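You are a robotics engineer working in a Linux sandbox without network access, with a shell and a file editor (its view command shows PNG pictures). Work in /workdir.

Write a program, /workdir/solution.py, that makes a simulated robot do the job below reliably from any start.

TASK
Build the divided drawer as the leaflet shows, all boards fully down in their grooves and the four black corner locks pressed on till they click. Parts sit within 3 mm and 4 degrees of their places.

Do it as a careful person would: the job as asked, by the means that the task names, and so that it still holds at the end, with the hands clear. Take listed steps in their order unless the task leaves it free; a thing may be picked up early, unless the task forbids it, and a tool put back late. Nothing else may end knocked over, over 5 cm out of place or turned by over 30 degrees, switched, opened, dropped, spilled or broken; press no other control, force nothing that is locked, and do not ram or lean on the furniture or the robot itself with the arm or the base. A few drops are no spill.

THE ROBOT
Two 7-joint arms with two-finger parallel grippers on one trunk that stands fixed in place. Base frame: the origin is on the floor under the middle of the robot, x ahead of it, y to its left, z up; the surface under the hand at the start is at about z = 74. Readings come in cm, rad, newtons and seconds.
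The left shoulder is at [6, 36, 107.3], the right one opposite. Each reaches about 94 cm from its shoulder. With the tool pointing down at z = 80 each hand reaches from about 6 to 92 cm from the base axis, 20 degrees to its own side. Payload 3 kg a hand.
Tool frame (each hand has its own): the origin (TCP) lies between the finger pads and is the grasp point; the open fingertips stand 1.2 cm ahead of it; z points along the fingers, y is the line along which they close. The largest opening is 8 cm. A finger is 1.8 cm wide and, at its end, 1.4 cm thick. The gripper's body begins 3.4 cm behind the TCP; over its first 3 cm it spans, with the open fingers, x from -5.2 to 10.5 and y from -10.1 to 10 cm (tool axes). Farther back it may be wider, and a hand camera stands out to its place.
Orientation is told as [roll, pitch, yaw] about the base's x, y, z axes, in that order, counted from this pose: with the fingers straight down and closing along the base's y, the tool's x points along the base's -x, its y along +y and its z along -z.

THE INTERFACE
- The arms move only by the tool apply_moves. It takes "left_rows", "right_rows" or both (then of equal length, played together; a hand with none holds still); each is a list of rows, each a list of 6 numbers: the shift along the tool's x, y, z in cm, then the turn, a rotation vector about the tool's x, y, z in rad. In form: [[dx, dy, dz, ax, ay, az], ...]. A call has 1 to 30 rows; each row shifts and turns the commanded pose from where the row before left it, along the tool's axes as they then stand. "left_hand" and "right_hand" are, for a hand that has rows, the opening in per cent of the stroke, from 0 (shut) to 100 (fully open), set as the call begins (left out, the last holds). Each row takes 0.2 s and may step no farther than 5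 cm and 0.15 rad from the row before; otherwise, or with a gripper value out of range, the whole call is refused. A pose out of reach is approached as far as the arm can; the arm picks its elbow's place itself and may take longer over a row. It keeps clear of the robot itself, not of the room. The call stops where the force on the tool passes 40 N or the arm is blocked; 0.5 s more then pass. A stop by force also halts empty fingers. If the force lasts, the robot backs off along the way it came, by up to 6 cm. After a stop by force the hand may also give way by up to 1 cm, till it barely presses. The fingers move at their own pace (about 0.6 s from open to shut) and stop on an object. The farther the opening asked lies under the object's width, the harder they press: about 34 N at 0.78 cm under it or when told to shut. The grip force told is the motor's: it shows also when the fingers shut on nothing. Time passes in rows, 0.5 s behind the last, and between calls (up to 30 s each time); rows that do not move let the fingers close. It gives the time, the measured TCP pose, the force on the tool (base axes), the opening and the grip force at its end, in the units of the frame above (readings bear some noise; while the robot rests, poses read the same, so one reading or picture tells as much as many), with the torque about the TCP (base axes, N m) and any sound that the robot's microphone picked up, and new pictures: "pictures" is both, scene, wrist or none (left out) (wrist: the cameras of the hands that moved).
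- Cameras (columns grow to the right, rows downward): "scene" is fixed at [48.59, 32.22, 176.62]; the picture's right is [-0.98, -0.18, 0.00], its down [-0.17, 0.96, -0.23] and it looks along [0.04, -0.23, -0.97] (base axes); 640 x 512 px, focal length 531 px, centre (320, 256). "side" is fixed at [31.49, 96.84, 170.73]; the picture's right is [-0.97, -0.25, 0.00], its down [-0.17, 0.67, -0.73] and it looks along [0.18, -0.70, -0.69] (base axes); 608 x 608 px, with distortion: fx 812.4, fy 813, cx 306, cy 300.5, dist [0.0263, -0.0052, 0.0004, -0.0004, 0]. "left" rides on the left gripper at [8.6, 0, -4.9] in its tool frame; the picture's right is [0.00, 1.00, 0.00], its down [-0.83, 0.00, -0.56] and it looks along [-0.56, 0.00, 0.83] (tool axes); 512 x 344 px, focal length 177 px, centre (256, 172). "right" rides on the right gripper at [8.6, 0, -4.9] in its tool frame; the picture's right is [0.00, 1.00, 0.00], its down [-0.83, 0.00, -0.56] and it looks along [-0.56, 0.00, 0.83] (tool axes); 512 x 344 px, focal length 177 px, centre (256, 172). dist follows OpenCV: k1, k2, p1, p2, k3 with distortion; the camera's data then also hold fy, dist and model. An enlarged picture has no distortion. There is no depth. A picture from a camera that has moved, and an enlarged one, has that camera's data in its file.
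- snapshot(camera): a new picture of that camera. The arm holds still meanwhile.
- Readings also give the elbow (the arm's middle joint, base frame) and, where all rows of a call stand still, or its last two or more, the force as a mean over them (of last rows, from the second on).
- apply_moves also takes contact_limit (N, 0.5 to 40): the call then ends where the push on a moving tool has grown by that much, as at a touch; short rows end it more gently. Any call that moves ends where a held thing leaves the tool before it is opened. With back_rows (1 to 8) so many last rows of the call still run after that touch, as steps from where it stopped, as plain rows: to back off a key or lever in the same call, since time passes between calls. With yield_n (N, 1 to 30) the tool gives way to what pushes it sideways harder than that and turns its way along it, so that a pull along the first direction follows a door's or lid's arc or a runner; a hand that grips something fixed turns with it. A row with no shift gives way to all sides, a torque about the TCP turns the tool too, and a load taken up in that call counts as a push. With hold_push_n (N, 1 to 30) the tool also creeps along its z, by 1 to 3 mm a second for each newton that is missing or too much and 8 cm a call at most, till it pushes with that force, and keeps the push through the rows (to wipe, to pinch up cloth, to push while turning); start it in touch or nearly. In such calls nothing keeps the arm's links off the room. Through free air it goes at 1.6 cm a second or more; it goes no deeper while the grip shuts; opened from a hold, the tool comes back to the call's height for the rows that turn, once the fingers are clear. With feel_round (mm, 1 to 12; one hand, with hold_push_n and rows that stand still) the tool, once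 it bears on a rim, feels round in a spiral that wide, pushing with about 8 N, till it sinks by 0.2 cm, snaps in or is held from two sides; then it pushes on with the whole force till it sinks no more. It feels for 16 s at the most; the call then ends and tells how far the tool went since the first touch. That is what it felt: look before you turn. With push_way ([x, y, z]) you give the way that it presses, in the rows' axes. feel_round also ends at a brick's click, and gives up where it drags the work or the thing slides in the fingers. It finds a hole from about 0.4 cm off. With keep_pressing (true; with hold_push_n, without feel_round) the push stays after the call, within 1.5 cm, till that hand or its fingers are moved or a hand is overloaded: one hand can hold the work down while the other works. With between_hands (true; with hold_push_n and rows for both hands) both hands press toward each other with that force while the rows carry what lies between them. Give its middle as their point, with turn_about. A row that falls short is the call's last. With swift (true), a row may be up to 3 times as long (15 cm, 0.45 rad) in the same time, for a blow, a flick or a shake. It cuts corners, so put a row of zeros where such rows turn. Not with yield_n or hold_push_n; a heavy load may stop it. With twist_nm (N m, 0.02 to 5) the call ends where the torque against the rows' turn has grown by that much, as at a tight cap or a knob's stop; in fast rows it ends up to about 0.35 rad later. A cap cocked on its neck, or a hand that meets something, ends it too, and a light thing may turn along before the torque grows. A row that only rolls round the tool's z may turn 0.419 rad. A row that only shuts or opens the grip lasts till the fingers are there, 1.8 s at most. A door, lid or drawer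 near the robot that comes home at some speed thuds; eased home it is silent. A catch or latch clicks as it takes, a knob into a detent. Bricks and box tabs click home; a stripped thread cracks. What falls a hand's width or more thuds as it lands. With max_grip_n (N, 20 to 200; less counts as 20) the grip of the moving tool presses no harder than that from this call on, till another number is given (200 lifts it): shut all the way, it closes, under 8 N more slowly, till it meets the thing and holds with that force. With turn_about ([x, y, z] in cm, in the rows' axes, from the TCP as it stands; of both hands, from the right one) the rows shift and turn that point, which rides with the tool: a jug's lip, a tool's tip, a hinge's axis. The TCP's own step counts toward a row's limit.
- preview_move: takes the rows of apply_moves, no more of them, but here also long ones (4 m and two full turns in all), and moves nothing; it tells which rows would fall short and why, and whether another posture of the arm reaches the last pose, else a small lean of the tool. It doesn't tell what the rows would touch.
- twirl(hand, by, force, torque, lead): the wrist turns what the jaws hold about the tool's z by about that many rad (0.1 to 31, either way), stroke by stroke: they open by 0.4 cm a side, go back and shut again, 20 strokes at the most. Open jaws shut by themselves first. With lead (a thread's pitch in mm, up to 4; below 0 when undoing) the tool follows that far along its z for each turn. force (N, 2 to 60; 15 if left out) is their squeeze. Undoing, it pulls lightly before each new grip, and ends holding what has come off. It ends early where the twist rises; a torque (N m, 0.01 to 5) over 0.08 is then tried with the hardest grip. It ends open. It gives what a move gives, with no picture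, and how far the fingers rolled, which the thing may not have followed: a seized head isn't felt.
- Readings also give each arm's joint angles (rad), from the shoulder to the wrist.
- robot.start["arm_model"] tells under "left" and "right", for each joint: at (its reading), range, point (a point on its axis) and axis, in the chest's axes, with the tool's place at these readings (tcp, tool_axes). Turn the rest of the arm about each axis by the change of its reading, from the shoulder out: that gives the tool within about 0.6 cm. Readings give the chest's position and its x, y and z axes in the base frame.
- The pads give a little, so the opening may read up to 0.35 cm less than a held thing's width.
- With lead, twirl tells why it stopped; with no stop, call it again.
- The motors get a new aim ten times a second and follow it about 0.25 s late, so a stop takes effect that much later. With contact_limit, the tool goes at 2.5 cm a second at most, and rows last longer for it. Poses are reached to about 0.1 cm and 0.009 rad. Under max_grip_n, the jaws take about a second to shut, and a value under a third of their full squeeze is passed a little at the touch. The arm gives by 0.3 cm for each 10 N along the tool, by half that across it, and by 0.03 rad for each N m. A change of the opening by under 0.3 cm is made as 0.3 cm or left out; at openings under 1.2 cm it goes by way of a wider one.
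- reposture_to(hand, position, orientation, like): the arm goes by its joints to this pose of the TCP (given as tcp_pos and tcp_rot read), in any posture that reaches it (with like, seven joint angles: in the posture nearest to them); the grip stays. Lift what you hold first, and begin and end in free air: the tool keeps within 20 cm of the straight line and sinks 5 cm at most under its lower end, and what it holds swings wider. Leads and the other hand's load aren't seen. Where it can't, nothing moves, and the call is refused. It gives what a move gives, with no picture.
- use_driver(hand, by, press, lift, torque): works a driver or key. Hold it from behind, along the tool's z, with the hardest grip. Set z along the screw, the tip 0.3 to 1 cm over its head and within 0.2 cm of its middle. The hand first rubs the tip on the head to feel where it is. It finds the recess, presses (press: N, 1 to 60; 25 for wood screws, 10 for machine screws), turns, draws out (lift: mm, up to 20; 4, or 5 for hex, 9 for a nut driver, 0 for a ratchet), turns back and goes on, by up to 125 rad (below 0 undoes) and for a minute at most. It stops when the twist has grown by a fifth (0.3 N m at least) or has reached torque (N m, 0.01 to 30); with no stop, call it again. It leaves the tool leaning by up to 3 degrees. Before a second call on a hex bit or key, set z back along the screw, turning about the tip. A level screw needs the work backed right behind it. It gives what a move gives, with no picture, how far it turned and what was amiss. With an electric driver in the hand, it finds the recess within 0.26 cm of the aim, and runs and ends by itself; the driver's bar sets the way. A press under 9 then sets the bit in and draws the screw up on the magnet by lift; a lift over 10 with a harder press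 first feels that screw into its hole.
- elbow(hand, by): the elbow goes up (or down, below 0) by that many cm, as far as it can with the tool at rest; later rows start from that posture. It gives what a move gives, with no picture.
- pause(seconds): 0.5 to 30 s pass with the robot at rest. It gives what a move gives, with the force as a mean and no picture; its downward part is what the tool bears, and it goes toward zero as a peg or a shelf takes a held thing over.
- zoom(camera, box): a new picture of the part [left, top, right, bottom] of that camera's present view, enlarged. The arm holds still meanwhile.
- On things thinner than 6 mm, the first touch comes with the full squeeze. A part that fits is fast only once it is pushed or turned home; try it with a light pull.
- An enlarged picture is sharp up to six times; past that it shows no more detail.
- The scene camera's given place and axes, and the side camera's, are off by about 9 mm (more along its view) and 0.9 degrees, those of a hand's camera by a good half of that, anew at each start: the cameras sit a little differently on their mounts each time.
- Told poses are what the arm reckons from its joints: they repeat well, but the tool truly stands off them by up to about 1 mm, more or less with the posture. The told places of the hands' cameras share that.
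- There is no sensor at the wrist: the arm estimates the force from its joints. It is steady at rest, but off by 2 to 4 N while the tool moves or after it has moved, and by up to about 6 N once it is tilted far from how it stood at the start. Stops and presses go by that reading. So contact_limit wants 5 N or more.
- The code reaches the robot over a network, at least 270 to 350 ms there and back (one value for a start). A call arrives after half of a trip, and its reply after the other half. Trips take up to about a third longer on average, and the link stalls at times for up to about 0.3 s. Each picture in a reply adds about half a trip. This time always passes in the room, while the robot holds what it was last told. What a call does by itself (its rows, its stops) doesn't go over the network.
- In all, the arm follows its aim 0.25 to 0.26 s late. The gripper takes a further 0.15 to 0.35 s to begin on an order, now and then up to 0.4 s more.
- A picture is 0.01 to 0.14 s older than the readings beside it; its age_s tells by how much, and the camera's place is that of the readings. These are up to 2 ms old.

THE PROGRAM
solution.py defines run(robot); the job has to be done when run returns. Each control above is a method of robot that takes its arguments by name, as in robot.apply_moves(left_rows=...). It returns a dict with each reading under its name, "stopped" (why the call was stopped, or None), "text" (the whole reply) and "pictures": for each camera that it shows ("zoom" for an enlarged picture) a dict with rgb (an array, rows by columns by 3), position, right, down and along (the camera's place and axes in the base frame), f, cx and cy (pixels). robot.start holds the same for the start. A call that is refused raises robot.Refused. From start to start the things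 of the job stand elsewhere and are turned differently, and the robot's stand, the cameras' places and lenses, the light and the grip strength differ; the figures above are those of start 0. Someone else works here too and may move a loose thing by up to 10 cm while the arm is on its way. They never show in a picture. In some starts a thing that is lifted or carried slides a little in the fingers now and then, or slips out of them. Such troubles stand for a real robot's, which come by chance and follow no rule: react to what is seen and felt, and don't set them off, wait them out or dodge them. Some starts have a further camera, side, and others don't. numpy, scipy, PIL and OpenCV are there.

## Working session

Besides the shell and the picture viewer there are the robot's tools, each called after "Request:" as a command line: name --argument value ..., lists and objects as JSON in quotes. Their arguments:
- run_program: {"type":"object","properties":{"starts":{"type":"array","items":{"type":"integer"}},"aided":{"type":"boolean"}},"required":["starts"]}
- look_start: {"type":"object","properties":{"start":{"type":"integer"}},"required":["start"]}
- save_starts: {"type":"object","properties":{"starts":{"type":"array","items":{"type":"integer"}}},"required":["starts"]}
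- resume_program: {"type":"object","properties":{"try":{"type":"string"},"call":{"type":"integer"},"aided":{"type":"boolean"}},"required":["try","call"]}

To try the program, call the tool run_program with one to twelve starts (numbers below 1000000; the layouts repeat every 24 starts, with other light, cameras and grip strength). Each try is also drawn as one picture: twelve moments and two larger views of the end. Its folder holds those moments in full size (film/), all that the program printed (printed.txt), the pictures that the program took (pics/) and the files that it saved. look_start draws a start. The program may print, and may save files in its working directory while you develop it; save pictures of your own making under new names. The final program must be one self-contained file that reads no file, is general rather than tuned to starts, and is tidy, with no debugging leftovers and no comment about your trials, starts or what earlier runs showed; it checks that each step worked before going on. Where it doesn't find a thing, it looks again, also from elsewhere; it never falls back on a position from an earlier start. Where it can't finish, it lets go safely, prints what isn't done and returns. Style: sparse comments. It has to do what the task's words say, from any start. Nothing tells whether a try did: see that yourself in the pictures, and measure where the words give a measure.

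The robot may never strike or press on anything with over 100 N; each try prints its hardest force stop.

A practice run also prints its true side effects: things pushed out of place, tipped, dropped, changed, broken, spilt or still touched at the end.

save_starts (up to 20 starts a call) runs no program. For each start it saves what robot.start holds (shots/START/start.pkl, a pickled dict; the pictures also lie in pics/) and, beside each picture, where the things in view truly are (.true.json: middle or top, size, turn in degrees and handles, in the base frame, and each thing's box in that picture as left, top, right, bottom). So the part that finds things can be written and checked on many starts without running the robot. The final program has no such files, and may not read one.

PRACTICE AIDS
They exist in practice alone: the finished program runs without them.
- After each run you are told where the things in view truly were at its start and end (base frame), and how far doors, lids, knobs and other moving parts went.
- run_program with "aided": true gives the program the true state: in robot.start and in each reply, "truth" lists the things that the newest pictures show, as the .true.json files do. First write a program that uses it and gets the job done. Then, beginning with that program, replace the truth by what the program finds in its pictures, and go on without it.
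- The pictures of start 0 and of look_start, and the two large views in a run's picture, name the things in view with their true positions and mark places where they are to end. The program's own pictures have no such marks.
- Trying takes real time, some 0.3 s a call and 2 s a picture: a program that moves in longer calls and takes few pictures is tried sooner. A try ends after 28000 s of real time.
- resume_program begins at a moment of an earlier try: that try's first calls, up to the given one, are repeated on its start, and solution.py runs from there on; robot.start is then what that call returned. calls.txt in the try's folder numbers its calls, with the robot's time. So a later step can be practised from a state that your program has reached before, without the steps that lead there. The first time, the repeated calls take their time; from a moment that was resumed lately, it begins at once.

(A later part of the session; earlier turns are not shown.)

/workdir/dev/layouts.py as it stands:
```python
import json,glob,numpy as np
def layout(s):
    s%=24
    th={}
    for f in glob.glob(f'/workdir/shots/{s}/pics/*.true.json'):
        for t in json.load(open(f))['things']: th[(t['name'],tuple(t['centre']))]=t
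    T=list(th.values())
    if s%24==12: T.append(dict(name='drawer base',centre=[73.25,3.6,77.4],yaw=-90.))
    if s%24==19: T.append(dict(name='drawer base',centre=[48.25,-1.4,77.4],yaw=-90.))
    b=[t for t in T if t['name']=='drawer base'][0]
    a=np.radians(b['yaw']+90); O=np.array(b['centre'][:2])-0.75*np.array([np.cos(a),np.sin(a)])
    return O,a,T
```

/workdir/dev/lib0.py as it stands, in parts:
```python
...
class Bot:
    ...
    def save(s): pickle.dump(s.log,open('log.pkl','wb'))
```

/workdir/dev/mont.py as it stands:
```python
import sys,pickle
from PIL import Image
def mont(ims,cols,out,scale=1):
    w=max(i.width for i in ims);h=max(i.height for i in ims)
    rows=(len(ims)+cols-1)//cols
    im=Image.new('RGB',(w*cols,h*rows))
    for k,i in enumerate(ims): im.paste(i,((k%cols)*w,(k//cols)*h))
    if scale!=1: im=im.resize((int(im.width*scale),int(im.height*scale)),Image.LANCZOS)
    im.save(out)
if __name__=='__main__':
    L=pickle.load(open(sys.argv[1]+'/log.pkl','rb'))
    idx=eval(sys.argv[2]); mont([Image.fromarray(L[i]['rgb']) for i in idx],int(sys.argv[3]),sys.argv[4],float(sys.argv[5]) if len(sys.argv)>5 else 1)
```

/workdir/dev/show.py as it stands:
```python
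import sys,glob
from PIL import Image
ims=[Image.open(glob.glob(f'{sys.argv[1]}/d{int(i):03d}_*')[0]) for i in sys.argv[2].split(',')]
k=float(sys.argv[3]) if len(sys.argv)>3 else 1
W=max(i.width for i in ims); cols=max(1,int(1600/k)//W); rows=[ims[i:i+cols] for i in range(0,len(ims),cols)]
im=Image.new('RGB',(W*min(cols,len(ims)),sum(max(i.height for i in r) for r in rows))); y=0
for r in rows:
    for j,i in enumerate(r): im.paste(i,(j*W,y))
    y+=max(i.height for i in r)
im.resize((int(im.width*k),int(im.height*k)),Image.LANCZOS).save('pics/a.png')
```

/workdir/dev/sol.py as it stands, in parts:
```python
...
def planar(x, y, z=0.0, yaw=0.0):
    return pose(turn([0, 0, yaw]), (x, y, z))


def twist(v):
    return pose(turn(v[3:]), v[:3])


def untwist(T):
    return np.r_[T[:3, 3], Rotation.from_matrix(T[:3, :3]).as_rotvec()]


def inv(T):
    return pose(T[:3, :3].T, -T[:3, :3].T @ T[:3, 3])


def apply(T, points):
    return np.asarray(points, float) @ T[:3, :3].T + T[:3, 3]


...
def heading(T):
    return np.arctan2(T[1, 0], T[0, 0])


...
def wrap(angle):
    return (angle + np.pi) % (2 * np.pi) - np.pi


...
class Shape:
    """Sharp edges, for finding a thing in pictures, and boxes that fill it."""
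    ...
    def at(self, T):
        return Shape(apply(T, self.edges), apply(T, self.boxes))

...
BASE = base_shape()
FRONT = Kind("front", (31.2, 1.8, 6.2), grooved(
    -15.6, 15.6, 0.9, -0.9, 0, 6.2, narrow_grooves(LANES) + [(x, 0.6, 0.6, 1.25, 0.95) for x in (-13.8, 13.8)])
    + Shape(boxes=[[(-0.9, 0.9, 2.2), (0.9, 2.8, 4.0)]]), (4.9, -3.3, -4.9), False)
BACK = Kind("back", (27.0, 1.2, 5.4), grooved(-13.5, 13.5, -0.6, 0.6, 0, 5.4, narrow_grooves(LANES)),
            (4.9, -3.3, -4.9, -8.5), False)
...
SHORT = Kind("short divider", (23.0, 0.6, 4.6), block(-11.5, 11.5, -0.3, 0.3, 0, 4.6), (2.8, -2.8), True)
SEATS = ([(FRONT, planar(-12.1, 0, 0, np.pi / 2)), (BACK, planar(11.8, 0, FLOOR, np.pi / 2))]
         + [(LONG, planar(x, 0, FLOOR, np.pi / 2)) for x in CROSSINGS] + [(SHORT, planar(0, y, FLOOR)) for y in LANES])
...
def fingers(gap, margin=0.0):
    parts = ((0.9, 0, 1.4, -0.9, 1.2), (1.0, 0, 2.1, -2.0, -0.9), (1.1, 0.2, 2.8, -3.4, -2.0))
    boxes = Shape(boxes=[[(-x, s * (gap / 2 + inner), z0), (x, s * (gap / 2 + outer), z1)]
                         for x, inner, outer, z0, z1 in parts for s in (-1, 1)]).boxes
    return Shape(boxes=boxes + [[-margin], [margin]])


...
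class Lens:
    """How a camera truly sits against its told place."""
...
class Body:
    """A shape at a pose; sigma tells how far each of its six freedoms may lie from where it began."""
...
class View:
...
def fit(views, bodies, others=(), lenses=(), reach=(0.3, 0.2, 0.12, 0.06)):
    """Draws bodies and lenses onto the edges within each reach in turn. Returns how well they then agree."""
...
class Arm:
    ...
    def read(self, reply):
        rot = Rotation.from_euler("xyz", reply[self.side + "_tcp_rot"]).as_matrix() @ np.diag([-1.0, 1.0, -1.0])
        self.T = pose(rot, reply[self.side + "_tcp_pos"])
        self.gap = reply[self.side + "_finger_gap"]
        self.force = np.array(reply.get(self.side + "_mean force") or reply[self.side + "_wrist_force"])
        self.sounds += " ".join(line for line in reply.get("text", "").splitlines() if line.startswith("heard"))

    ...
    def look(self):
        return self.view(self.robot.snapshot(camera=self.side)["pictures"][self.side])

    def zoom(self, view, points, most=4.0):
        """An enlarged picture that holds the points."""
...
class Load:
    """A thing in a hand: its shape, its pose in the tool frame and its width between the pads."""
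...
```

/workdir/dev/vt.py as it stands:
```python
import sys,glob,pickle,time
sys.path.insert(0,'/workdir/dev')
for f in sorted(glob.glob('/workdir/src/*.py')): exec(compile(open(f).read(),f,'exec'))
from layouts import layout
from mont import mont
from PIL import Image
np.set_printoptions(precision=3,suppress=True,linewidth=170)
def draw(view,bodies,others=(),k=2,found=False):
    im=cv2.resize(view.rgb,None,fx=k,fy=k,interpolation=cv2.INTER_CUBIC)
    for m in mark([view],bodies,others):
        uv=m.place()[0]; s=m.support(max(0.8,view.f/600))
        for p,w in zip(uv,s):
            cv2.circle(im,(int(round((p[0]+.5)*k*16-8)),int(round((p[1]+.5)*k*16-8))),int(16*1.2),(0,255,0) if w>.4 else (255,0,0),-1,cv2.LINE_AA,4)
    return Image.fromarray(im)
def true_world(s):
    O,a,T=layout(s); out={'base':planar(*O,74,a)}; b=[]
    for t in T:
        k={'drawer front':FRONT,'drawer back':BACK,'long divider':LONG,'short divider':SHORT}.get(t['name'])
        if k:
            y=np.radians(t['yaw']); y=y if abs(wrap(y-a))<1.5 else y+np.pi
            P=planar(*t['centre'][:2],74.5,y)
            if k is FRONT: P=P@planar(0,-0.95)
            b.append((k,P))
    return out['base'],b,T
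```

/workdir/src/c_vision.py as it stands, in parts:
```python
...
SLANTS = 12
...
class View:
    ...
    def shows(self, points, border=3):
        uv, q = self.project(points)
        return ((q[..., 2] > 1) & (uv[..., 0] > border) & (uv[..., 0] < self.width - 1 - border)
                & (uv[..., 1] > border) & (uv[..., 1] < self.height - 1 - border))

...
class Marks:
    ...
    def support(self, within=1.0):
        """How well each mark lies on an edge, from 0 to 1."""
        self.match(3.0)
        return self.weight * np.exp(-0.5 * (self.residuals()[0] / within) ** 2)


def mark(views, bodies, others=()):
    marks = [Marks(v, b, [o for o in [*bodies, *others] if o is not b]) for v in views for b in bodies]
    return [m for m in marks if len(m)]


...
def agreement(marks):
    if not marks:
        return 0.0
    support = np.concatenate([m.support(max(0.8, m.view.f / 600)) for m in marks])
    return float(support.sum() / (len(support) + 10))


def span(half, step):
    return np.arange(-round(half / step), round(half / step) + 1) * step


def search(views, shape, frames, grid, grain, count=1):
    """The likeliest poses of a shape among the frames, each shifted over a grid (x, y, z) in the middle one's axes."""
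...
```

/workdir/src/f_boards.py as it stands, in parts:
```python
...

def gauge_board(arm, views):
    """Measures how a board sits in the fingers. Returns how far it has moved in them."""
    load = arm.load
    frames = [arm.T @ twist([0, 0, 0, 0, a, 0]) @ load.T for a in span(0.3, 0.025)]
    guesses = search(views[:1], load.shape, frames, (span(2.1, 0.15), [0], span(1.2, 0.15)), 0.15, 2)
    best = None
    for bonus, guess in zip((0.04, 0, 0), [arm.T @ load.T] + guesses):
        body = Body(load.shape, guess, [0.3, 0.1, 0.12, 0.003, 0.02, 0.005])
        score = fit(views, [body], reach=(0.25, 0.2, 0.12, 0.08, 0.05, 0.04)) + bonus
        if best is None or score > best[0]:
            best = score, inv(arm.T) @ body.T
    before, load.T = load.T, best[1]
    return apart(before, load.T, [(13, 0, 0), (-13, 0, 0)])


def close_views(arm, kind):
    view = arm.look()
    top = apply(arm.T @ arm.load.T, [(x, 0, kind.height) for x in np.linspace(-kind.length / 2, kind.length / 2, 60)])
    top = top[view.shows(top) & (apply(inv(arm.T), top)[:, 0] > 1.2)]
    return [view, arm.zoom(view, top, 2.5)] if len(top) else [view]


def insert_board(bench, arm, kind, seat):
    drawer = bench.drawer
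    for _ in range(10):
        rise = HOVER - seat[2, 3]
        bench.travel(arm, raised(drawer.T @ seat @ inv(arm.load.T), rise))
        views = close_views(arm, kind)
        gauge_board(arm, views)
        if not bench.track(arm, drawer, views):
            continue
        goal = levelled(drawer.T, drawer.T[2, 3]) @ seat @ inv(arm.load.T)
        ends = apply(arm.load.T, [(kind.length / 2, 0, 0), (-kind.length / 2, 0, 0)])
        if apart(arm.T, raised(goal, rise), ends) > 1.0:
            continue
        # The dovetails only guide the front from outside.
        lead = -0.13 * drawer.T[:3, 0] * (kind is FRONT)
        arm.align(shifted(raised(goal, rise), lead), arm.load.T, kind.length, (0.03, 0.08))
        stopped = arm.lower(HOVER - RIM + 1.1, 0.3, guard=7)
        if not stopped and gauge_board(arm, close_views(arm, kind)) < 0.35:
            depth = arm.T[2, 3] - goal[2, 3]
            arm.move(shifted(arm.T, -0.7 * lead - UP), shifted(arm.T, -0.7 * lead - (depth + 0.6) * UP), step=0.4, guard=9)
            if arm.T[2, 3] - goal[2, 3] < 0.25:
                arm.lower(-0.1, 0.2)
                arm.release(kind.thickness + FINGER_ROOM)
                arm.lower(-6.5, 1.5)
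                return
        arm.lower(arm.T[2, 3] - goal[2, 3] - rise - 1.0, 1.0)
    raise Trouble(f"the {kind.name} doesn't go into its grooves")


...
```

View /workdir/start0/pics/000_scene.png

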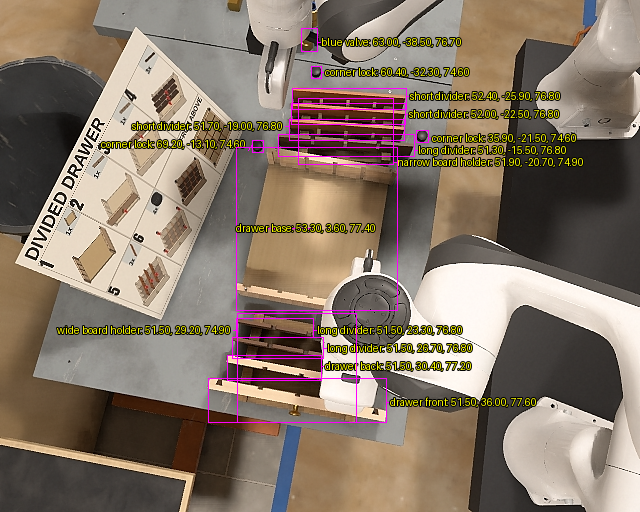

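```bash
cd /workdir; for s in 0 1 8; do echo == $s; grep -n "PLAN short\|Not done" runs/014_start$s/printed.txt | cut -c1-200; done; sed -n 96,122p runs/014_start3/printed.txt | cut -c1-220
```

```text
== 0
70:[108 46] PLAN short divider left holder 1 slot 1.75 hold [ 2.8 -0.   4. ] tilt 0.33 camx 1 slack 10.4 14.3
82:[125 48] PLAN short divider left holder 1 slot -1.75 hold [ 2.8 -0.   4. ] tilt 0.33 camx 1 slack 7.4 13.2
94:[143 49] PLAN short divider left holder 1 slot -5.25 hold [ 2.8 -0.   4. ] tilt 0.33 camx 1 slack 4.4 12.0
228:Not done: no hand can bring a lock to its stud
== 1
70:[118 47] PLAN short divider left holder 1 slot 1.75 hold [ 2.8 -0.   4. ] tilt 0.33 camx 1 slack 4.2 13.2
82:[136 48] PLAN short divider left holder 1 slot -1.75 hold [-2.8  0.   4. ] tilt 0.33 camx 1 slack 5.6 12.8
155:Not done: the short divider doesn't go into its grooves
== 8
72:[123 49] PLAN short divider right holder 1 slot 1.75 hold [-2.8  0.   4. ] tilt 0.33 camx -1 slack 4.8 6.1
84:[140 50] PLAN short divider right holder 1 slot -1.75 hold [-2.8  0.   4. ] tilt 0.15 camx -1 slack 6.8 10.9
149:Not done: the short divider doesn't go into its grooves
[167 54] PLAN short divider right holder 1 slot -5.25 hold [-2.8  0.   4. ] tilt 0.33 camx -1 slack 23.5 18.9
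[169 54] track holder True [-0.017 -0.006 -0.017  0.     0.    -0.   ] 1.0
[169 54] pic 18 track
[170 54] align 0.81 2/8,8 slack 23.0
[171 54] guarded -3.02 went [ 0.04 -0.02 -3.  ] z 78.47 F [-0.73 -1.02  0.07] gap 1.9 
[176 54] gauge 0.162 [ 0.004 -0.002  0.058  0.     0.008 -0.002] 0.8 gap 0.6
[176 55] track drawer True [ 0.011 -0.024 -0.015  0.    -0.001 -0.001] 1.0
[176 55] pic 19 track
[182 55] align 0.92 3/12,16 4/2,6 5/-2,1 5/-3,0 -7/-1,3 4/9,-9 -3/-7,-4 slack 18.2
[183 55] guarded -2.3 went [ 0.07  0.03 -2.12] z 83.13 F [ 0.72 -0.71  2.82] gap 0.6 
[185 55] gauge 1.003 [ 0.524  0.007  0.131 -0.     0.055 -0.001] 0.75 gap 0.6
[185 55] pic 20 gauge
[189 55] gauge 0.385 [ 0.348  0.026 -0.024 -0.     0.011  0.   ] 0.78 gap 0.6
[189 55] pic 21 gauge
[189 55] track drawer True [-0.007  0.012  0.009 -0.    -0.     0.001] 1.0
[189 56] pic 22 track
[193 56] align 0.97 39/-2,6 4/15,5 -8/-5,3 5/-6,2 0/8,-5 slack 15.7
[194 56] guarded -2.3 went [ 0.1   0.04 -2.12] z 82.79 F [ 3.38 -0.8   5.12] gap 0.6 
[196 56] gauge 0.785 [ 0.097 -0.038  0.112  0.     0.051 -0.   ] 0.61 gap 0.6
[196 56] pic 23 gauge
[200 56] gauge 0.213 [ 0.022  0.025 -0.039 -0.     0.013 -0.002] 0.59 gap 0.6
[200 56] track drawer True [-0.021 -0.006  0.011  0.001 -0.001  0.001] 0.97
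[200 56] pic 24 track
[206 57] align 0.95 3/-2,-3 7/-4,17 7/-1,-2 -4/1,0 -6/0,0 5/-1,-1 -3/3,2 slack 13.9
[207 57] guarded -2.3 went [ 0.09 -0.02 -1.88] z 82.82 F [-0.3 -0.3  0.3] gap 0.6 STOP
[211 57] gauge 5.508 [-3.024 -0.036 -1.338 -0.001  0.234 -0.003] 0.57 gap 0.6
[211 57] pic 25 gauge
```

```bash
cd /workdir; python3 dev/show.py runs/014_start3 19,20,21,22 0.75
```

```text
(no output)
```

View /workdir/pics/a.png

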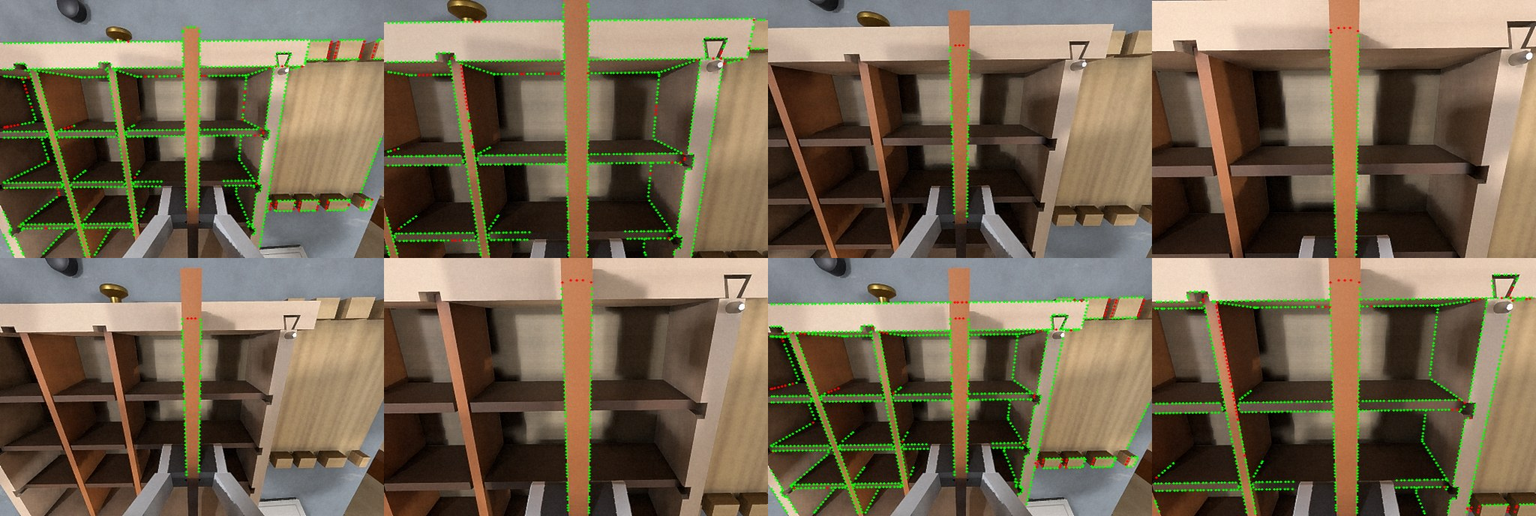

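```bash
cd /workdir; cat > dev/t8.py <<'EOF'
exec(open('/workdir/dev/vt.py').read())
def lview(p):
    L=Lens(.6,.015); T,gap,lT,ld=p['tool'][p['cam']]; L.T=lT
    return View(p,L,[Body(fingers(gap,0.12)+Shape(boxes=[[(-3.0,-10,-9),(3.0,10,-3.6)]]),T)]),T,ld
for s in (0,1,3,8):
    log=pickle.load(open(f'/workdir/runs/014_start{s}/log.pkl','rb'))
    print('start',s)
    n=0
    for i,p in enumerate(log[:-1]):
        if p['cam']=='scene' or log[i+1]['cam']!=p['cam'] or log[i+1]['f']<=p['f'] : continue
        v,T,ld=lview(p)
        if ld is None: continue
        B=T@ld; D=p['stands'][0]; rel=inv(D)@B
        if abs(np.sin(heading(rel)))>.2 or abs(rel[2,3]-7.4)>.5 or abs(rel[0,3])>1: continue
        z=lview(log[i+1])[0]
        held=Body(SHORT.shape,B)
        base=Body(sum((k.shape.at(S) for k,S in SEATS[2:5]),BASE),D,[.3,.3,.1,.003,.003,.02])
        fr=Body(FRONT.shape,D@SEATS[0][1],[.2,.2,.05,.03,.003,.01]); bk=Body(BACK.shape,D@SEATS[1][1],[.2,.2,.05,.03,.003,.01])
        sc=fit([v,z],[base,fr,bk],[held],reach=(.3,.2,.12,.08,.05,.04))
        lane=rel[1,3]
        f=apply(inv(base.T)@fr.T,(lane,-0.5,6.2)); b=apply(inv(base.T)@bk.T,(lane,0.2,5.4))
        e=apply(inv(base.T)@B,[(-11.5,0,0),(11.5,0,0)])
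        print(p['call'],round(sc,2),'base',untwist(inv(D)@base.T)[:3],'front groove',f,'back groove',b,'ends',e.ravel())
        n+=1
        if n>=4: break
EOF
python3 dev/t8.py
```

```text
start 0
116 0.62 base [ 0.042  0.028 -0.06 ] front groove [-11.675  -6.546   6.242] back groove [11.602 -6.555  6.24 ] ends [-11.607  -6.634   7.41   11.393  -6.471   7.413]
133 0.6 base [ 0.029 -0.006  0.006] front groove [-11.76    0.133   6.207] back groove [11.581  0.034  6.218] ends [-11.43    0.111   7.381  11.569   0.029   7.402]
151 0.59 base [0.027 0.001 0.02 ] front groove [-11.686   6.654   6.175] back groove [11.593  6.578  6.263] ends [-11.488   6.662   7.286  11.512   6.561   7.402]
start 1
126 0.74 base [-0.034  0.01   0.003] front groove [-11.627  -6.591   6.206] back groove [11.534 -6.539  6.236] ends [-11.49   -6.571   7.342  11.509  -6.537   7.449]
144 0.69 base [ 0.101  0.037 -0.011] front groove [-11.732   0.003   6.208] back groove [11.567  0.006  6.204] ends [-11.578  -0.039   7.382  11.422  -0.065   7.367]
153 0.69 base [-0.024 -0.023 -0.002] front groove [-11.722   0.021   6.218] back groove [11.579  0.017  6.198] ends [-11.465  -0.004   7.373  11.535   0.061   7.377]
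161 0.69 base [0.011 0.003 0.013] front groove [-11.722   0.014   6.218] back groove [11.585  0.015  6.182] ends [-11.564  -0.051   7.392  11.435   0.059   7.424]
start 3
141 0.75 base [0.01  0.069 0.024] front groove [-11.654  -6.605   6.198] back groove [11.572 -6.604  6.187] ends [-11.437  -6.641   7.367  11.563  -6.646   7.357]
158 0.7 base [-0.05  -0.021 -0.052] front groove [-11.592  -0.005   6.224] back groove [11.669  0.027  6.217] ends [-11.516   0.049   7.461  11.484   0.029   7.418]
175 0.7 base [ 0.018 -0.025 -0.014] front groove [-11.588   6.718   6.24 ] back groove [11.609  6.752  6.188] ends [-11.476   6.748   7.323  11.524   6.73    7.338]
188 0.7 base [0.003 0.009 0.008] front groove [-11.605   6.606   6.237] back groove [11.639  6.632  6.179] ends [-11.476   6.637   7.379  11.524   6.551   7.359]
start 8
131 0.58 base [-0.023 -0.006 -0.091] front groove [-11.629  -6.529   6.268] back groove [11.61  -6.483  6.275] ends [-11.511  -6.555   7.607  11.489  -6.426   7.615]
148 0.54 base [ 0.015 -0.004 -0.007] front groove [-11.642   0.071   6.233] back groove [11.619 -0.003  6.202] ends [-11.588   0.019   7.427  11.412   0.063   7.289]
156 0.54 base [ 0.061 -0.02  -0.036] front groove [-11.646  -0.043   6.26 ] back groove [11.596 -0.081  6.213] ends [-11.595   0.022   7.382  11.404  -0.138   7.396]
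167 0.54 base [ 0.051  0.011 -0.06 ] front groove [-11.656  -0.001   6.256] back groove [11.536 -0.032  6.23 ] ends [-11.528  -0.014   7.51   11.472  -0.064   7.485]
```

```bash
cd /workdir; sed -n 106,230p runs/014_start0/printed.txt | grep -v "pic \|align\|guarded" | cut -c1-200 | head -70; ls runs/014_start0 | grep lock | tr '\n' ' '
```

```text
[162 50] spots [[2.6, 26.3], [9.1, 43.8], [-4.4, -27.4], [71.1, -28.4], [8.6, -26.9], [7.6, -46.9], [85.6, 40.8], [60.4, -31.7]]
[166 50] fit_lock [ 2.647 26.304 74.   ] 0.07 (2.04,26.27,74.00,0.00)
[167 50] fit_lock [ 9.147 43.804 74.   ] 0.0 (10.23,43.90,74.00,0.00)
[177 53] ready right 4 0.76 [-0.352 -0.029  0.242 -0.004 -0.006  0.001] (52.61,3.50,74.01,-0.18)
[180 53] fit_lock [ -4.353 -27.446  74.   ] 0.1 (-3.14,-27.34,74.00,-0.00)
[183 53] fit_lock [ 71.147 -28.446  74.   ] 0.48 (71.46,-28.78,74.00,-0.00)
[186 53] fit_lock [  8.647 -26.946  74.   ] 0.1 (9.21,-27.90,74.00,0.00)
[187 53] fit_lock [  7.647 -46.946  74.   ] 0.0 (6.45,-45.75,74.00,0.00)
[192 54] fit_lock [85.647 40.804 74.   ] 0.2 (85.42,41.67,74.00,0.00)
[198 54] fit_lock [ 60.397 -31.696  74.   ] 0.0 (60.41,-32.32,74.00,0.00)
[200 54] spots [[70.6, -28.9], [68.6, -13.4], [59.9, -32.2], [100.9, -28.2], [35.9, -21.7], [107.1, -26.2], [87.9, -50.9], [110.4, -22.4]]
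[203 54] fit_lock [ 68.647 -13.446  74.   ] 0.54 (69.19,-13.07,74.00,-0.00)
[206 55] fit_lock [100.897 -28.196  74.   ] 0.19 (102.03,-26.76,74.00,0.00)
[209 55] fit_lock [ 35.897 -21.696  74.   ] 0.57 (35.97,-21.55,74.00,-0.00)
[212 55] fit_lock [107.147 -26.196  74.   ] 0.23 (107.82,-27.30,74.00,0.00)
[213 55] fit_lock [ 87.897 -50.946  74.   ] 0.0 (88.94,-50.94,74.00,0.00)
[214 55] fit_lock [110.397 -22.446  74.   ] 0.14 (108.97,-21.81,74.00,-0.00)
[216 56] spots [[30.9, -13.9], [36.6, -21.4], [28.6, 11.3], [22.9, 15.1], [9.9, 43.8], [10.4, -28.2], [69.4, -13.4], [30.6, -6.2]]
[219 56] fit_lock [ 30.897 -13.946  74.   ] 0.19 (30.27,-13.87,74.00,-0.00)
[220 56] fit_lock [28.647 11.304 74.   ] 0.0 (30.06,11.42,74.00,0.00)
[226 56] fit_lock [22.897 15.054 74.   ] 0.17 (23.60,15.58,74.00,-0.00)
[231 56] fit_lock [ 10.397 -28.196  74.   ] 0.0 (11.40,-29.88,74.00,-0.00)
[232 57] fit_lock [30.647 -6.196 74.   ] 0.17 (29.44,-5.05,74.00,0.00)
[236 57] spots [[71.1, -28.7], [60.1, -31.9], [35.9, -21.2], [14.1, 37.1], [14.1, 34.3], [21.4, 0.3], [39.4, 5.3], [101.6, -32.9]]
[239 57] fit_lock [14.147 37.054 74.   ] 0.06 (15.39,38.06,74.00,0.00)
[240 57] fit_lock [14.147 34.304 74.   ] 0.08 (15.39,35.26,74.00,0.00)
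[243 57] fit_lock [21.397  0.304 74.   ] 0.0 (22.63,-0.04,74.00,-0.00)
[244 58] fit_lock [39.397  5.304 74.   ] 0.0 (39.33,3.92,74.00,0.00)
[249 58] fit_lock [101.647 -32.946  74.   ] 0.0 (101.70,-33.66,74.00,0.00)
[254 58] spots [[71.4, -28.4], [69.1, -12.7], [64.6, -37.2], [72.6, -37.2], [70.1, -37.4], [110.9, -40.9], [106.1, -47.7], [100.4, -34.2]]
[259 58] fit_lock [ 64.647 -37.196  74.   ] 0.0 (64.12,-38.81,74.00,0.00)
[260 58] fit_lock [ 72.647 -37.196  74.   ] 0.0 (73.33,-38.71,74.00,-0.00)
[261 59] fit_lock [ 70.147 -37.446  74.   ] 0.0 (70.59,-38.39,74.00,-0.00)
[264 59] fit_lock [110.897 -40.946  74.   ] 0.0 (111.96,-40.51,74.00,-0.00)
[265 59] fit_lock [106.147 -47.696  74.   ] 0.0 (104.54,-47.71,74.00,-0.00)
[270 59] spots [[67.6, 63.6], [53.4, 41.1], [30.1, 26.3], [66.4, 41.1], [36.1, -20.4], [29.6, 20.8], [59.9, 41.1], [25.9, 25.3]]
[273 59] fit_lock [67.647 63.554 74.   ] 0.24 (66.10,63.21,74.00,0.00)
[276 60] fit_lock [53.397 41.054 74.   ] 0.0 (52.94,41.94,74.00,0.00)
[279 60] fit_lock [30.147 26.304 74.   ] 0.0 (29.47,27.98,74.00,0.00)
[282 60] fit_lock [66.397 41.054 74.   ] 0.0 (67.06,42.04,74.00,0.00)
[285 60] fit_lock [29.647 20.804 74.   ] 0.0 (28.90,22.30,74.00,0.00)
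[288 61] fit_lock [59.897 41.054 74.   ] 0.0 (59.23,42.03,74.00,-0.00)
[291 61] fit_lock [25.897 25.304 74.   ] 0.0 (26.13,25.95,74.00,0.00)
[293 61] spots [[69.4, -11.9], [103.4, 63.6], [77.4, 41.1], [65.9, 40.8], [71.4, 40.8], [64.1, 40.8], [66.9, -7.7], [97.1, 58.6]]
solution.py:322: RuntimeWarning: overflow encountered in cast
  self._distances = np.array([
[296 61] fit_lock [103.397  63.554  74.   ] 0.0 (103.67,62.11,74.00,0.00)
[297 61] fit_lock [77.397 41.054 74.   ] 0.0 (77.70,41.35,74.00,0.00)
[300 61] fit_lock [71.397 40.804 74.   ] 0.0 (72.68,41.53,74.00,-0.00)
[301 62] fit_lock [64.147 40.804 74.   ] 0.0 (64.03,41.73,74.00,0.00)
[307 62] fit_lock [66.897 -7.696 74.   ] 0.0 (67.13,-6.46,74.00,0.00)
[312 62] fit_lock [97.147 58.554 74.   ] 0.0 (95.65,57.05,74.00,0.00)
[312 64] PLAN lock left (35.97,-21.55,74.00,-0.00) grasp (35.97,-21.71,75.53,90.00) tilt -0.2 stud (11.8, -14.05) (64.31,-10.74,81.74,70.00) slack 11.0 4.4
[315 65] fit_lock [ 35.968 -21.55   74.   ] 0.46 (35.96,-21.44,74.00,-0.00)
[323 65] track drawer True [-0.012  0.119  0.058 -0.    -0.     0.001] 1.04
[330 65]   ! apply_moves None ['heard: snap'] {'left_wrist_force': [-5.7, 5.7, 16.7]}
[333 67] PLAN lock right (71.46,-28.78,74.00,-0.00) grasp (71.61,-28.51,75.61,-120.00) tilt -0.35 stud (11.8, 14.05) (64.13,17.69,81.85,-10.00) slack 9.1 5.1
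[338 67] fit_lock [ 71.457 -28.78   74.001] 0.63 (71.35,-28.91,73.99,-0.00)
[345 68] track drawer True [-0.071 -0.079 -0.105 -0.002  0.001 -0.001] 1.0
[352 68]   ! apply_moves None ['heard: snap'] {'right_wrist_force': [-6.5, -5.2, 17.0]}
Not done: no hand can bring a lock to its stud
[357 72] END
d019_lock.jpg d020_lock.jpg d022_lock.jpg d023_lock.jpg d024_lock.jpg d025_lock.jpg d026_lock.jpg d027_lock.jpg d028_lock.jpg d029_lock.jpg d030_lock.jpg d031_lock.jpg d032_lock.jpg d033_lock.jpg d034_lock.jpg d035_lock.jpg d036_lock.jpg d037_lock.jpg d038_lock.jpg d039_lock.jpg d040_lock.jpg d041_lock.jpg d042_lock.jpg d043_lock.jpg d044_lock.jpg d045_lock.jpg d046_lock.jpg d047_lock.jpg d048_lock.jpg d049_lock.jpg d050_lock.jpg d051_lock.jpg d052_lock.jpg d053_lock.jpg d054_lock.jpg d055_lock.jpg d056_lock.jpg d057_lock.jpg d058_lock.jpg d059_lock.jpg d060_lock.jpg d061_lock.jpg d062_lock.jpg d064_lock.jpg 
```

```bash
cd /workdir; python3 - <<'EOF'
import re
p='src/c_vision.py'; s=open(p).read()
s=s.replace("""            self._distances = np.array([
                cv2.distanceTransform(np.uint8(~ridge | (abs(wrap(2 * slant - 2 * np.pi * k / SLANTS)) > 6.0 / SLANTS)),
                                      cv2.DIST_L2, 3) for k in range(SLANTS)], np.float16)
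        near = np.maximum(0, 1 - (np.minimum(self._distances, 200).astype(np.float32) / radius) ** 2)""",
"""            blanks = [~ridge | (abs(wrap(2 * slant - 2 * np.pi * k / SLANTS)) > 6.0 / SLANTS) for k in range(SLANTS)]
            self._distances = np.float16([cv2.distanceTransform(np.uint8(b), cv2.DIST_L2, 3).clip(0, 200) for b in blanks])
        near = np.maximum(0, 1 - (np.float32(self._distances) / radius) ** 2)""")
open(p,'w').write(s)
p='src/f_boards.py'; s=open(p).read()
a=s.index('def gauge_board'); b=s.index('def insert_board')
s=s[:a]+'''def gauge_board(arm, views):
    """Measures how a board sits in the fingers. Returns how it has moved in them, in its own frame."""
    load = arm.load
    grip = planar(*apply(inv(load.T), (0, 0, 0.3)))
    shape, known = load.shape.at(inv(grip)), arm.T @ load.T @ grip
    way = abs(np.diff(shape.edges, axis=1)[:, 0])
    sides, ends = (Shape(shape.edges[keep], shape.boxes) for keep in (way[:, 0] > 1, (way[:, 0] < 1) & (way[:, 1] > 0.1)))

    def merit(T):
        on_ends = [m.support(max(0.8, m.view.f / 600)) for m in mark(views, [Body(ends, T)])]
        on_ends = np.concatenate(on_ends + [np.zeros(0)])
        return agreement(mark(views, [Body(sides, T)])) + 0.5 * (on_ends - 0.4).sum() / (len(on_ends) + 4)

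    steady = Body(shape, known, [0.15, 0.1, 0.05, 0.003, 0.004, 0.005])
    fit(views, [steady], reach=(0.2, 0.15, 0.1, 0.06, 0.05, 0.04))
    found = [(merit(steady.T) + 0.04, steady.T)]
    for pitch, drop in ((0, 0), (0.15, 0), (-0.15, 0), (0, 0.8)):
        line = Body(sides, known @ twist([0, 0, -drop, 0, pitch, 0]), [0.001, 0.1, 0.3, 0.003, 0.2, 0.005])
        fit(views, [line], reach=(0.25, 0.2, 0.12, 0.08, 0.05, 0.04))
        for guess in search(views, ends, [line.T], (span(2.5, 0.05), [0], [0]), 0.08, 2):
            body = Body(shape, guess, [0.3, 0.1, 0.1, 0.003, 0.05, 0.005])
            fit(views, [body], reach=(0.1, 0.06, 0.05, 0.04))
            found.append((merit(body.T) - 0.02 * np.linalg.norm(body.T[:3, 3] - known[:3, 3]), body.T))
    before, load.T = load.T, inv(arm.T) @ max(found, key=lambda f: f[0])[1] @ inv(grip)
    return inv(before) @ load.T


def close_views(arm, kind):
    view = arm.look()
    top = apply(arm.T @ arm.load.T, [(x, 0, kind.height) for x in span(kind.length / 2 + 1.2, 0.4)])
    top = top[view.shows(top, -20) & (apply(inv(arm.T), top)[:, 0] > 1.5)]
    return [view, arm.zoom(view, top, 2.5)] if len(top) else [view]


'''+s[b:]
open(p,'w').write(s)
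EOF
cat > dev/lg.py <<'EOF'
exec(open('/workdir/dev/vt.py').read())
def lview(p):
    L=Lens(.6,.015)
    if p['cam']=='scene':
        L.T=p['slens']; return View(p,L),None,None
    T,gap,lT,ld=p['tool'][p['cam']]; L.T=lT
    return View(p,L,[Body(fingers(gap,0.12)+Shape(boxes=[[(-3.0,-10,-9),(3.0,10,-3.6)]]),T)]),T,ld
class O: pass
EOF
cat > dev/t9.py <<'EOF'
exec(open('/workdir/dev/lg.py').read())
run,c0,c1=sys.argv[1],int(sys.argv[2]),int(sys.argv[3]); kind=eval(sys.argv[4])
log=pickle.load(open(f'/workdir/runs/{run}/log.pkl','rb'))
arm=O(); arm.load=None; ims=[]
for i,p in enumerate(log[:-1]):
    if not c0<=p['call']<=c1 or p['cam']=='scene' or log[i+1]['cam']!=p['cam'] or log[i+1]['f']<=p['f'] : continue
    v,T,ld=lview(p)
    if ld is None: continue
    z=lview(log[i+1])[0]
    arm.T=T
    if arm.load is None: arm.load=Load(kind.shape,ld,.6); first=ld
    t=time.time(); d=gauge_board(arm,[v,z])
    g=planar(*apply(inv(first),(0,0,.3)))
    print(p['call'],untwist(d),'total',untwist(inv(g)@inv(first)@arm.load.T@g),round(agreement(mark([v,z],[Body(kind.shape,T@arm.load.T)])),2),round(time.time()-t,1))
    ims.append(draw(v,[Body(kind.shape,T@arm.load.T)],k=1))
W=4; im=Image.new('RGB',(400*W,269*((len(ims)+W-1)//W)))
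for j,i in enumerate(ims): im.paste(i.resize((400,269)),(400*(j%W),269*(j//W)))
im.save('/workdir/pics/a.png')
EOF
python3 dev/t9.py 014_start1 143 200 SHORT;python3 dev/t9.py 014_start8 147 200 SHORT; python3 dev/t9.py 014_start3 174 230 SHORT
```

```text
144 [-0.001  0.018  0.004 -0.     0.     0.005] total [-0.     0.005  0.005 -0.     0.     0.005] 0.8 0.6
149 [-2.286 -0.017  0.192  0.    -0.037  0.   ] total [-2.422 -0.025  0.098  0.    -0.037  0.005] 0.82 0.5
153 [ 0.002 -0.018  0.014  0.    -0.001  0.001] total [-2.423 -0.045  0.111  0.    -0.037  0.006] 0.81 0.5
157 [ 0.005  0.006  0.042 -0.    -0.002 -0.   ] total [-2.425 -0.038  0.149  0.    -0.039  0.005] 0.69 0.6
161 [ 0.005 -0.     0.038 -0.    -0.002 -0.   ] total [-2.427 -0.037  0.182  0.    -0.04   0.005] 0.69 0.6
167 [-2.557  0.005 -0.304  0.    -0.086 -0.   ] total [-5.271 -0.047 -0.477  0.    -0.126  0.005] 0.79 0.6
171 [-0.317  0.005  0.008  0.    -0.001  0.001] total [-5.589 -0.047 -0.512  0.    -0.127  0.006] 0.78 0.5
176 [-1.985  0.012 -0.323  0.    -0.053 -0.001] total [-7.692 -0.046 -1.251  0.001 -0.18   0.005] 0.66 0.6
180 [ 0.074 -0.028  0.016  0.    -0.001 -0.   ] total [-7.624 -0.073 -1.224  0.001 -0.181  0.005] 0.67 0.5
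186 [ 0.126 -0.03   0.019 -0.    -0.001 -0.   ] total [-7.505 -0.102 -1.185  0.001 -0.181  0.004] 0.37 0.5
191 [-2.118  0.001 -0.781  0.    -0.109  0.002] total [-9.779 -0.116 -2.712  0.001 -0.291  0.006] 0.35 0.5
194 [ 0.032  0.052 -0.021  0.     0.     0.   ] total [-9.741 -0.063 -2.722  0.001 -0.29   0.006] 0.33 0.5
148 [ 0.14   0.012  0.393 -0.    -0.034  0.001] total [ 0.015  0.009  0.296 -0.    -0.034  0.001] 0.64 0.6
152 [ 0.21   0.017  0.159 -0.    -0.065 -0.001] total [-0.016  0.028  0.261 -0.    -0.099  0.   ] 0.68 0.6
156 [-0.01  -0.02  -0.009  0.    -0.    -0.001] total [-0.027  0.011  0.25   0.    -0.099 -0.001] 0.66 0.6
163 [-0.363 -0.009 -0.335 -0.     0.098  0.   ] total [ 0.004  0.002  0.177  0.    -0.001 -0.   ] 0.67 0.6
167 [-0.001  0.022 -0.003  0.    -0.     0.   ] total [ 0.002  0.022  0.174  0.    -0.001 -0.   ] 0.67 0.6
170 [-0.285  0.015 -0.249 -0.     0.073 -0.   ] total [ 0.002  0.038  0.121  0.     0.072 -0.   ] 0.68 0.6
174 [ 0.022 -0.028 -0.004  0.    -0.     0.001] total [0.023 0.007 0.114 0.    0.072 0.   ] 0.67 0.6
177 [-0.176  0.016 -0.05  -0.     0.034 -0.001] total [-0.019  0.026  0.162  0.     0.106 -0.001] 0.68 0.6
182 [-0.014 -0.015  0.006  0.     0.     0.   ] total [-0.031  0.009  0.171  0.     0.106 -0.   ] 0.67 0.6
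189 [-0.115  0.014 -0.171 -0.     0.049 -0.   ] total [ 0.04   0.024  0.126  0.     0.156 -0.001] 0.66 0.6
197 [ 0.04   0.02   0.031 -0.    -0.002 -0.   ] total [ 0.076  0.045  0.147  0.     0.154 -0.001] 0.63 0.6
175 [-0.005 -0.001  0.038 -0.     0.001 -0.002] total [ 0.     0.004  0.042 -0.     0.001 -0.002] 0.78 0.6
184 [-0.471  0.005 -0.062  0.     0.1   -0.001] total [-0.08   0.012  0.249  0.     0.102 -0.003] 0.82 0.6
188 [-0.046  0.027  0.021 -0.     0.001  0.001] total [-0.121  0.039  0.277  0.     0.102 -0.002] 0.82 0.5
195 [-2.872 -0.024  0.008  0.     0.121  0.002] total [-2.472  0.014  0.847  0.001  0.224 -0.001] 0.83 0.5
199 [-0.003  0.037  0.024 -0.     0.001 -0.002] total [-2.466  0.056  0.873  0.     0.224 -0.002] 0.83 0.5
210 [-2.685 -0.008  0.136  0.     0.07  -0.   ] total [-4.747  0.053  1.729  0.     0.295 -0.002] 0.83 0.6
213 [-0.004  0.006  0.032 -0.     0.001  0.001] total [-4.736  0.057  1.763  0.     0.296 -0.002] 0.83 0.5
216 [ 0.001 -0.023 -0.     0.    -0.     0.001] total [-4.737  0.032  1.763  0.001  0.296 -0.001] 0.83 0.5
221 [-2.02  -0.005 -0.479  0.    -0.116 -0.002] total [-7.31   0.036  1.672  0.     0.18  -0.003] 0.83 0.5
229 [-0.001  0.008  0.01  -0.     0.     0.   ] total [-7.308  0.043  1.683  0.     0.18  -0.003] 0.83 0.5
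```

```bash
cd /workdir; python3 - <<'EOF'
p='src/f_boards.py'; s=open(p).read()
s=s.replace("for guess in search(views, ends, [line.T], (span(2.5, 0.05), [0], [0]), 0.08, 2):","for guess in [line.T] + search(views, ends, [line.T], (span(2.5, 0.05), [0], [0]), 0.08, 2):")
s=s.replace("merit(body.T) - 0.02 * np.linalg.norm","merit(body.T) - 0.03 * np.linalg.norm")
open(p,'w').write(s)
EOF
python3 dev/t9.py 014_start1 143 200 SHORT; python3 dev/t9.py 014_start3 174 230 SHORT
```

```text
144 [-0.001  0.018  0.004 -0.     0.     0.005] total [-0.     0.005  0.005 -0.     0.     0.005] 0.8 0.6
149 [ 0.139 -0.017  0.277  0.    -0.038  0.   ] total [-0.001 -0.013  0.18   0.    -0.038  0.005] 0.82 0.5
153 [ 0.002 -0.017  0.016  0.    -0.     0.001] total [-0.001 -0.031  0.194  0.    -0.038  0.006] 0.81 0.5
157 [ 0.13   0.008  0.116 -0.    -0.038  0.001] total [-0.011 -0.025  0.208  0.    -0.076  0.006] 0.82 0.5
161 [ 0.003 -0.002  0.017 -0.    -0.001 -0.   ] total [-0.012 -0.026  0.223  0.    -0.077  0.006] 0.81 0.5
167 [ 0.176  0.002  0.097 -0.    -0.051 -0.001] total [-0.02  -0.021  0.179  0.    -0.128  0.005] 0.82 0.5
171 [ 0.002  0.012  0.015 -0.    -0.001  0.001] total [-0.022 -0.012  0.192  0.    -0.128  0.006] 0.81 0.5
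176 [ 0.159  0.002  0.094 -0.    -0.047 -0.002] total [-0.03  -0.006  0.158  0.    -0.175  0.005] 0.79 0.5
180 [ 0.004 -0.031  0.03   0.    -0.001 -0.   ] total [-0.035 -0.036  0.184  0.    -0.176  0.004] 0.8 0.5
186 [ 0.149 -0.033  0.044  0.    -0.04   0.   ] total [-0.022 -0.069  0.12   0.001 -0.216  0.004] 0.45 0.5
191 [ 0.288  0.019  0.305  0.    -0.078  0.003] total [-0.037 -0.058  0.208  0.001 -0.294  0.007] 0.78 0.5
194 [-0.002  0.052 -0.025 -0.     0.001 -0.002] total [-0.03  -0.002  0.186  0.001 -0.294  0.005] 0.81 0.5
175 [-0.005 -0.001  0.038 -0.     0.001 -0.002] total [ 0.     0.004  0.042 -0.     0.001 -0.002] 0.78 0.6
184 [-0.471  0.005 -0.062  0.     0.1   -0.001] total [-0.08   0.012  0.249  0.     0.102 -0.003] 0.82 0.6
188 [-0.046  0.027  0.021 -0.     0.001  0.001] total [-0.121  0.039  0.277  0.     0.102 -0.002] 0.82 0.6
195 [-0.439 -0.02  -0.287  0.     0.121  0.002] total [-0.083  0.013  0.305  0.001  0.223 -0.001] 0.82 0.6
199 [-0.003  0.033  0.022 -0.     0.001 -0.002] total [-0.077  0.05   0.328  0.     0.224 -0.002] 0.83 0.6
210 [-0.247 -0.008 -0.21   0.     0.07  -0.   ] total [-0.057  0.042  0.306  0.     0.295 -0.002] 0.83 0.6
213 [-0.004  0.008  0.027 -0.     0.001  0.001] total [-0.048  0.049  0.334  0.     0.296 -0.002] 0.83 0.6
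216 [ 0.001 -0.018  0.001  0.    -0.     0.001] total [-0.048  0.028  0.335  0.001  0.296 -0.001] 0.83 0.6
221 [-2.054 -0.016  0.086  0.    -0.116 -0.002] total [-2.488  0.021  0.796  0.     0.18  -0.003] 0.83 0.6
229 [-0.001  0.01   0.009 -0.     0.     0.   ] total [-2.486  0.03   0.805  0.     0.18  -0.003] 0.83 0.6
```

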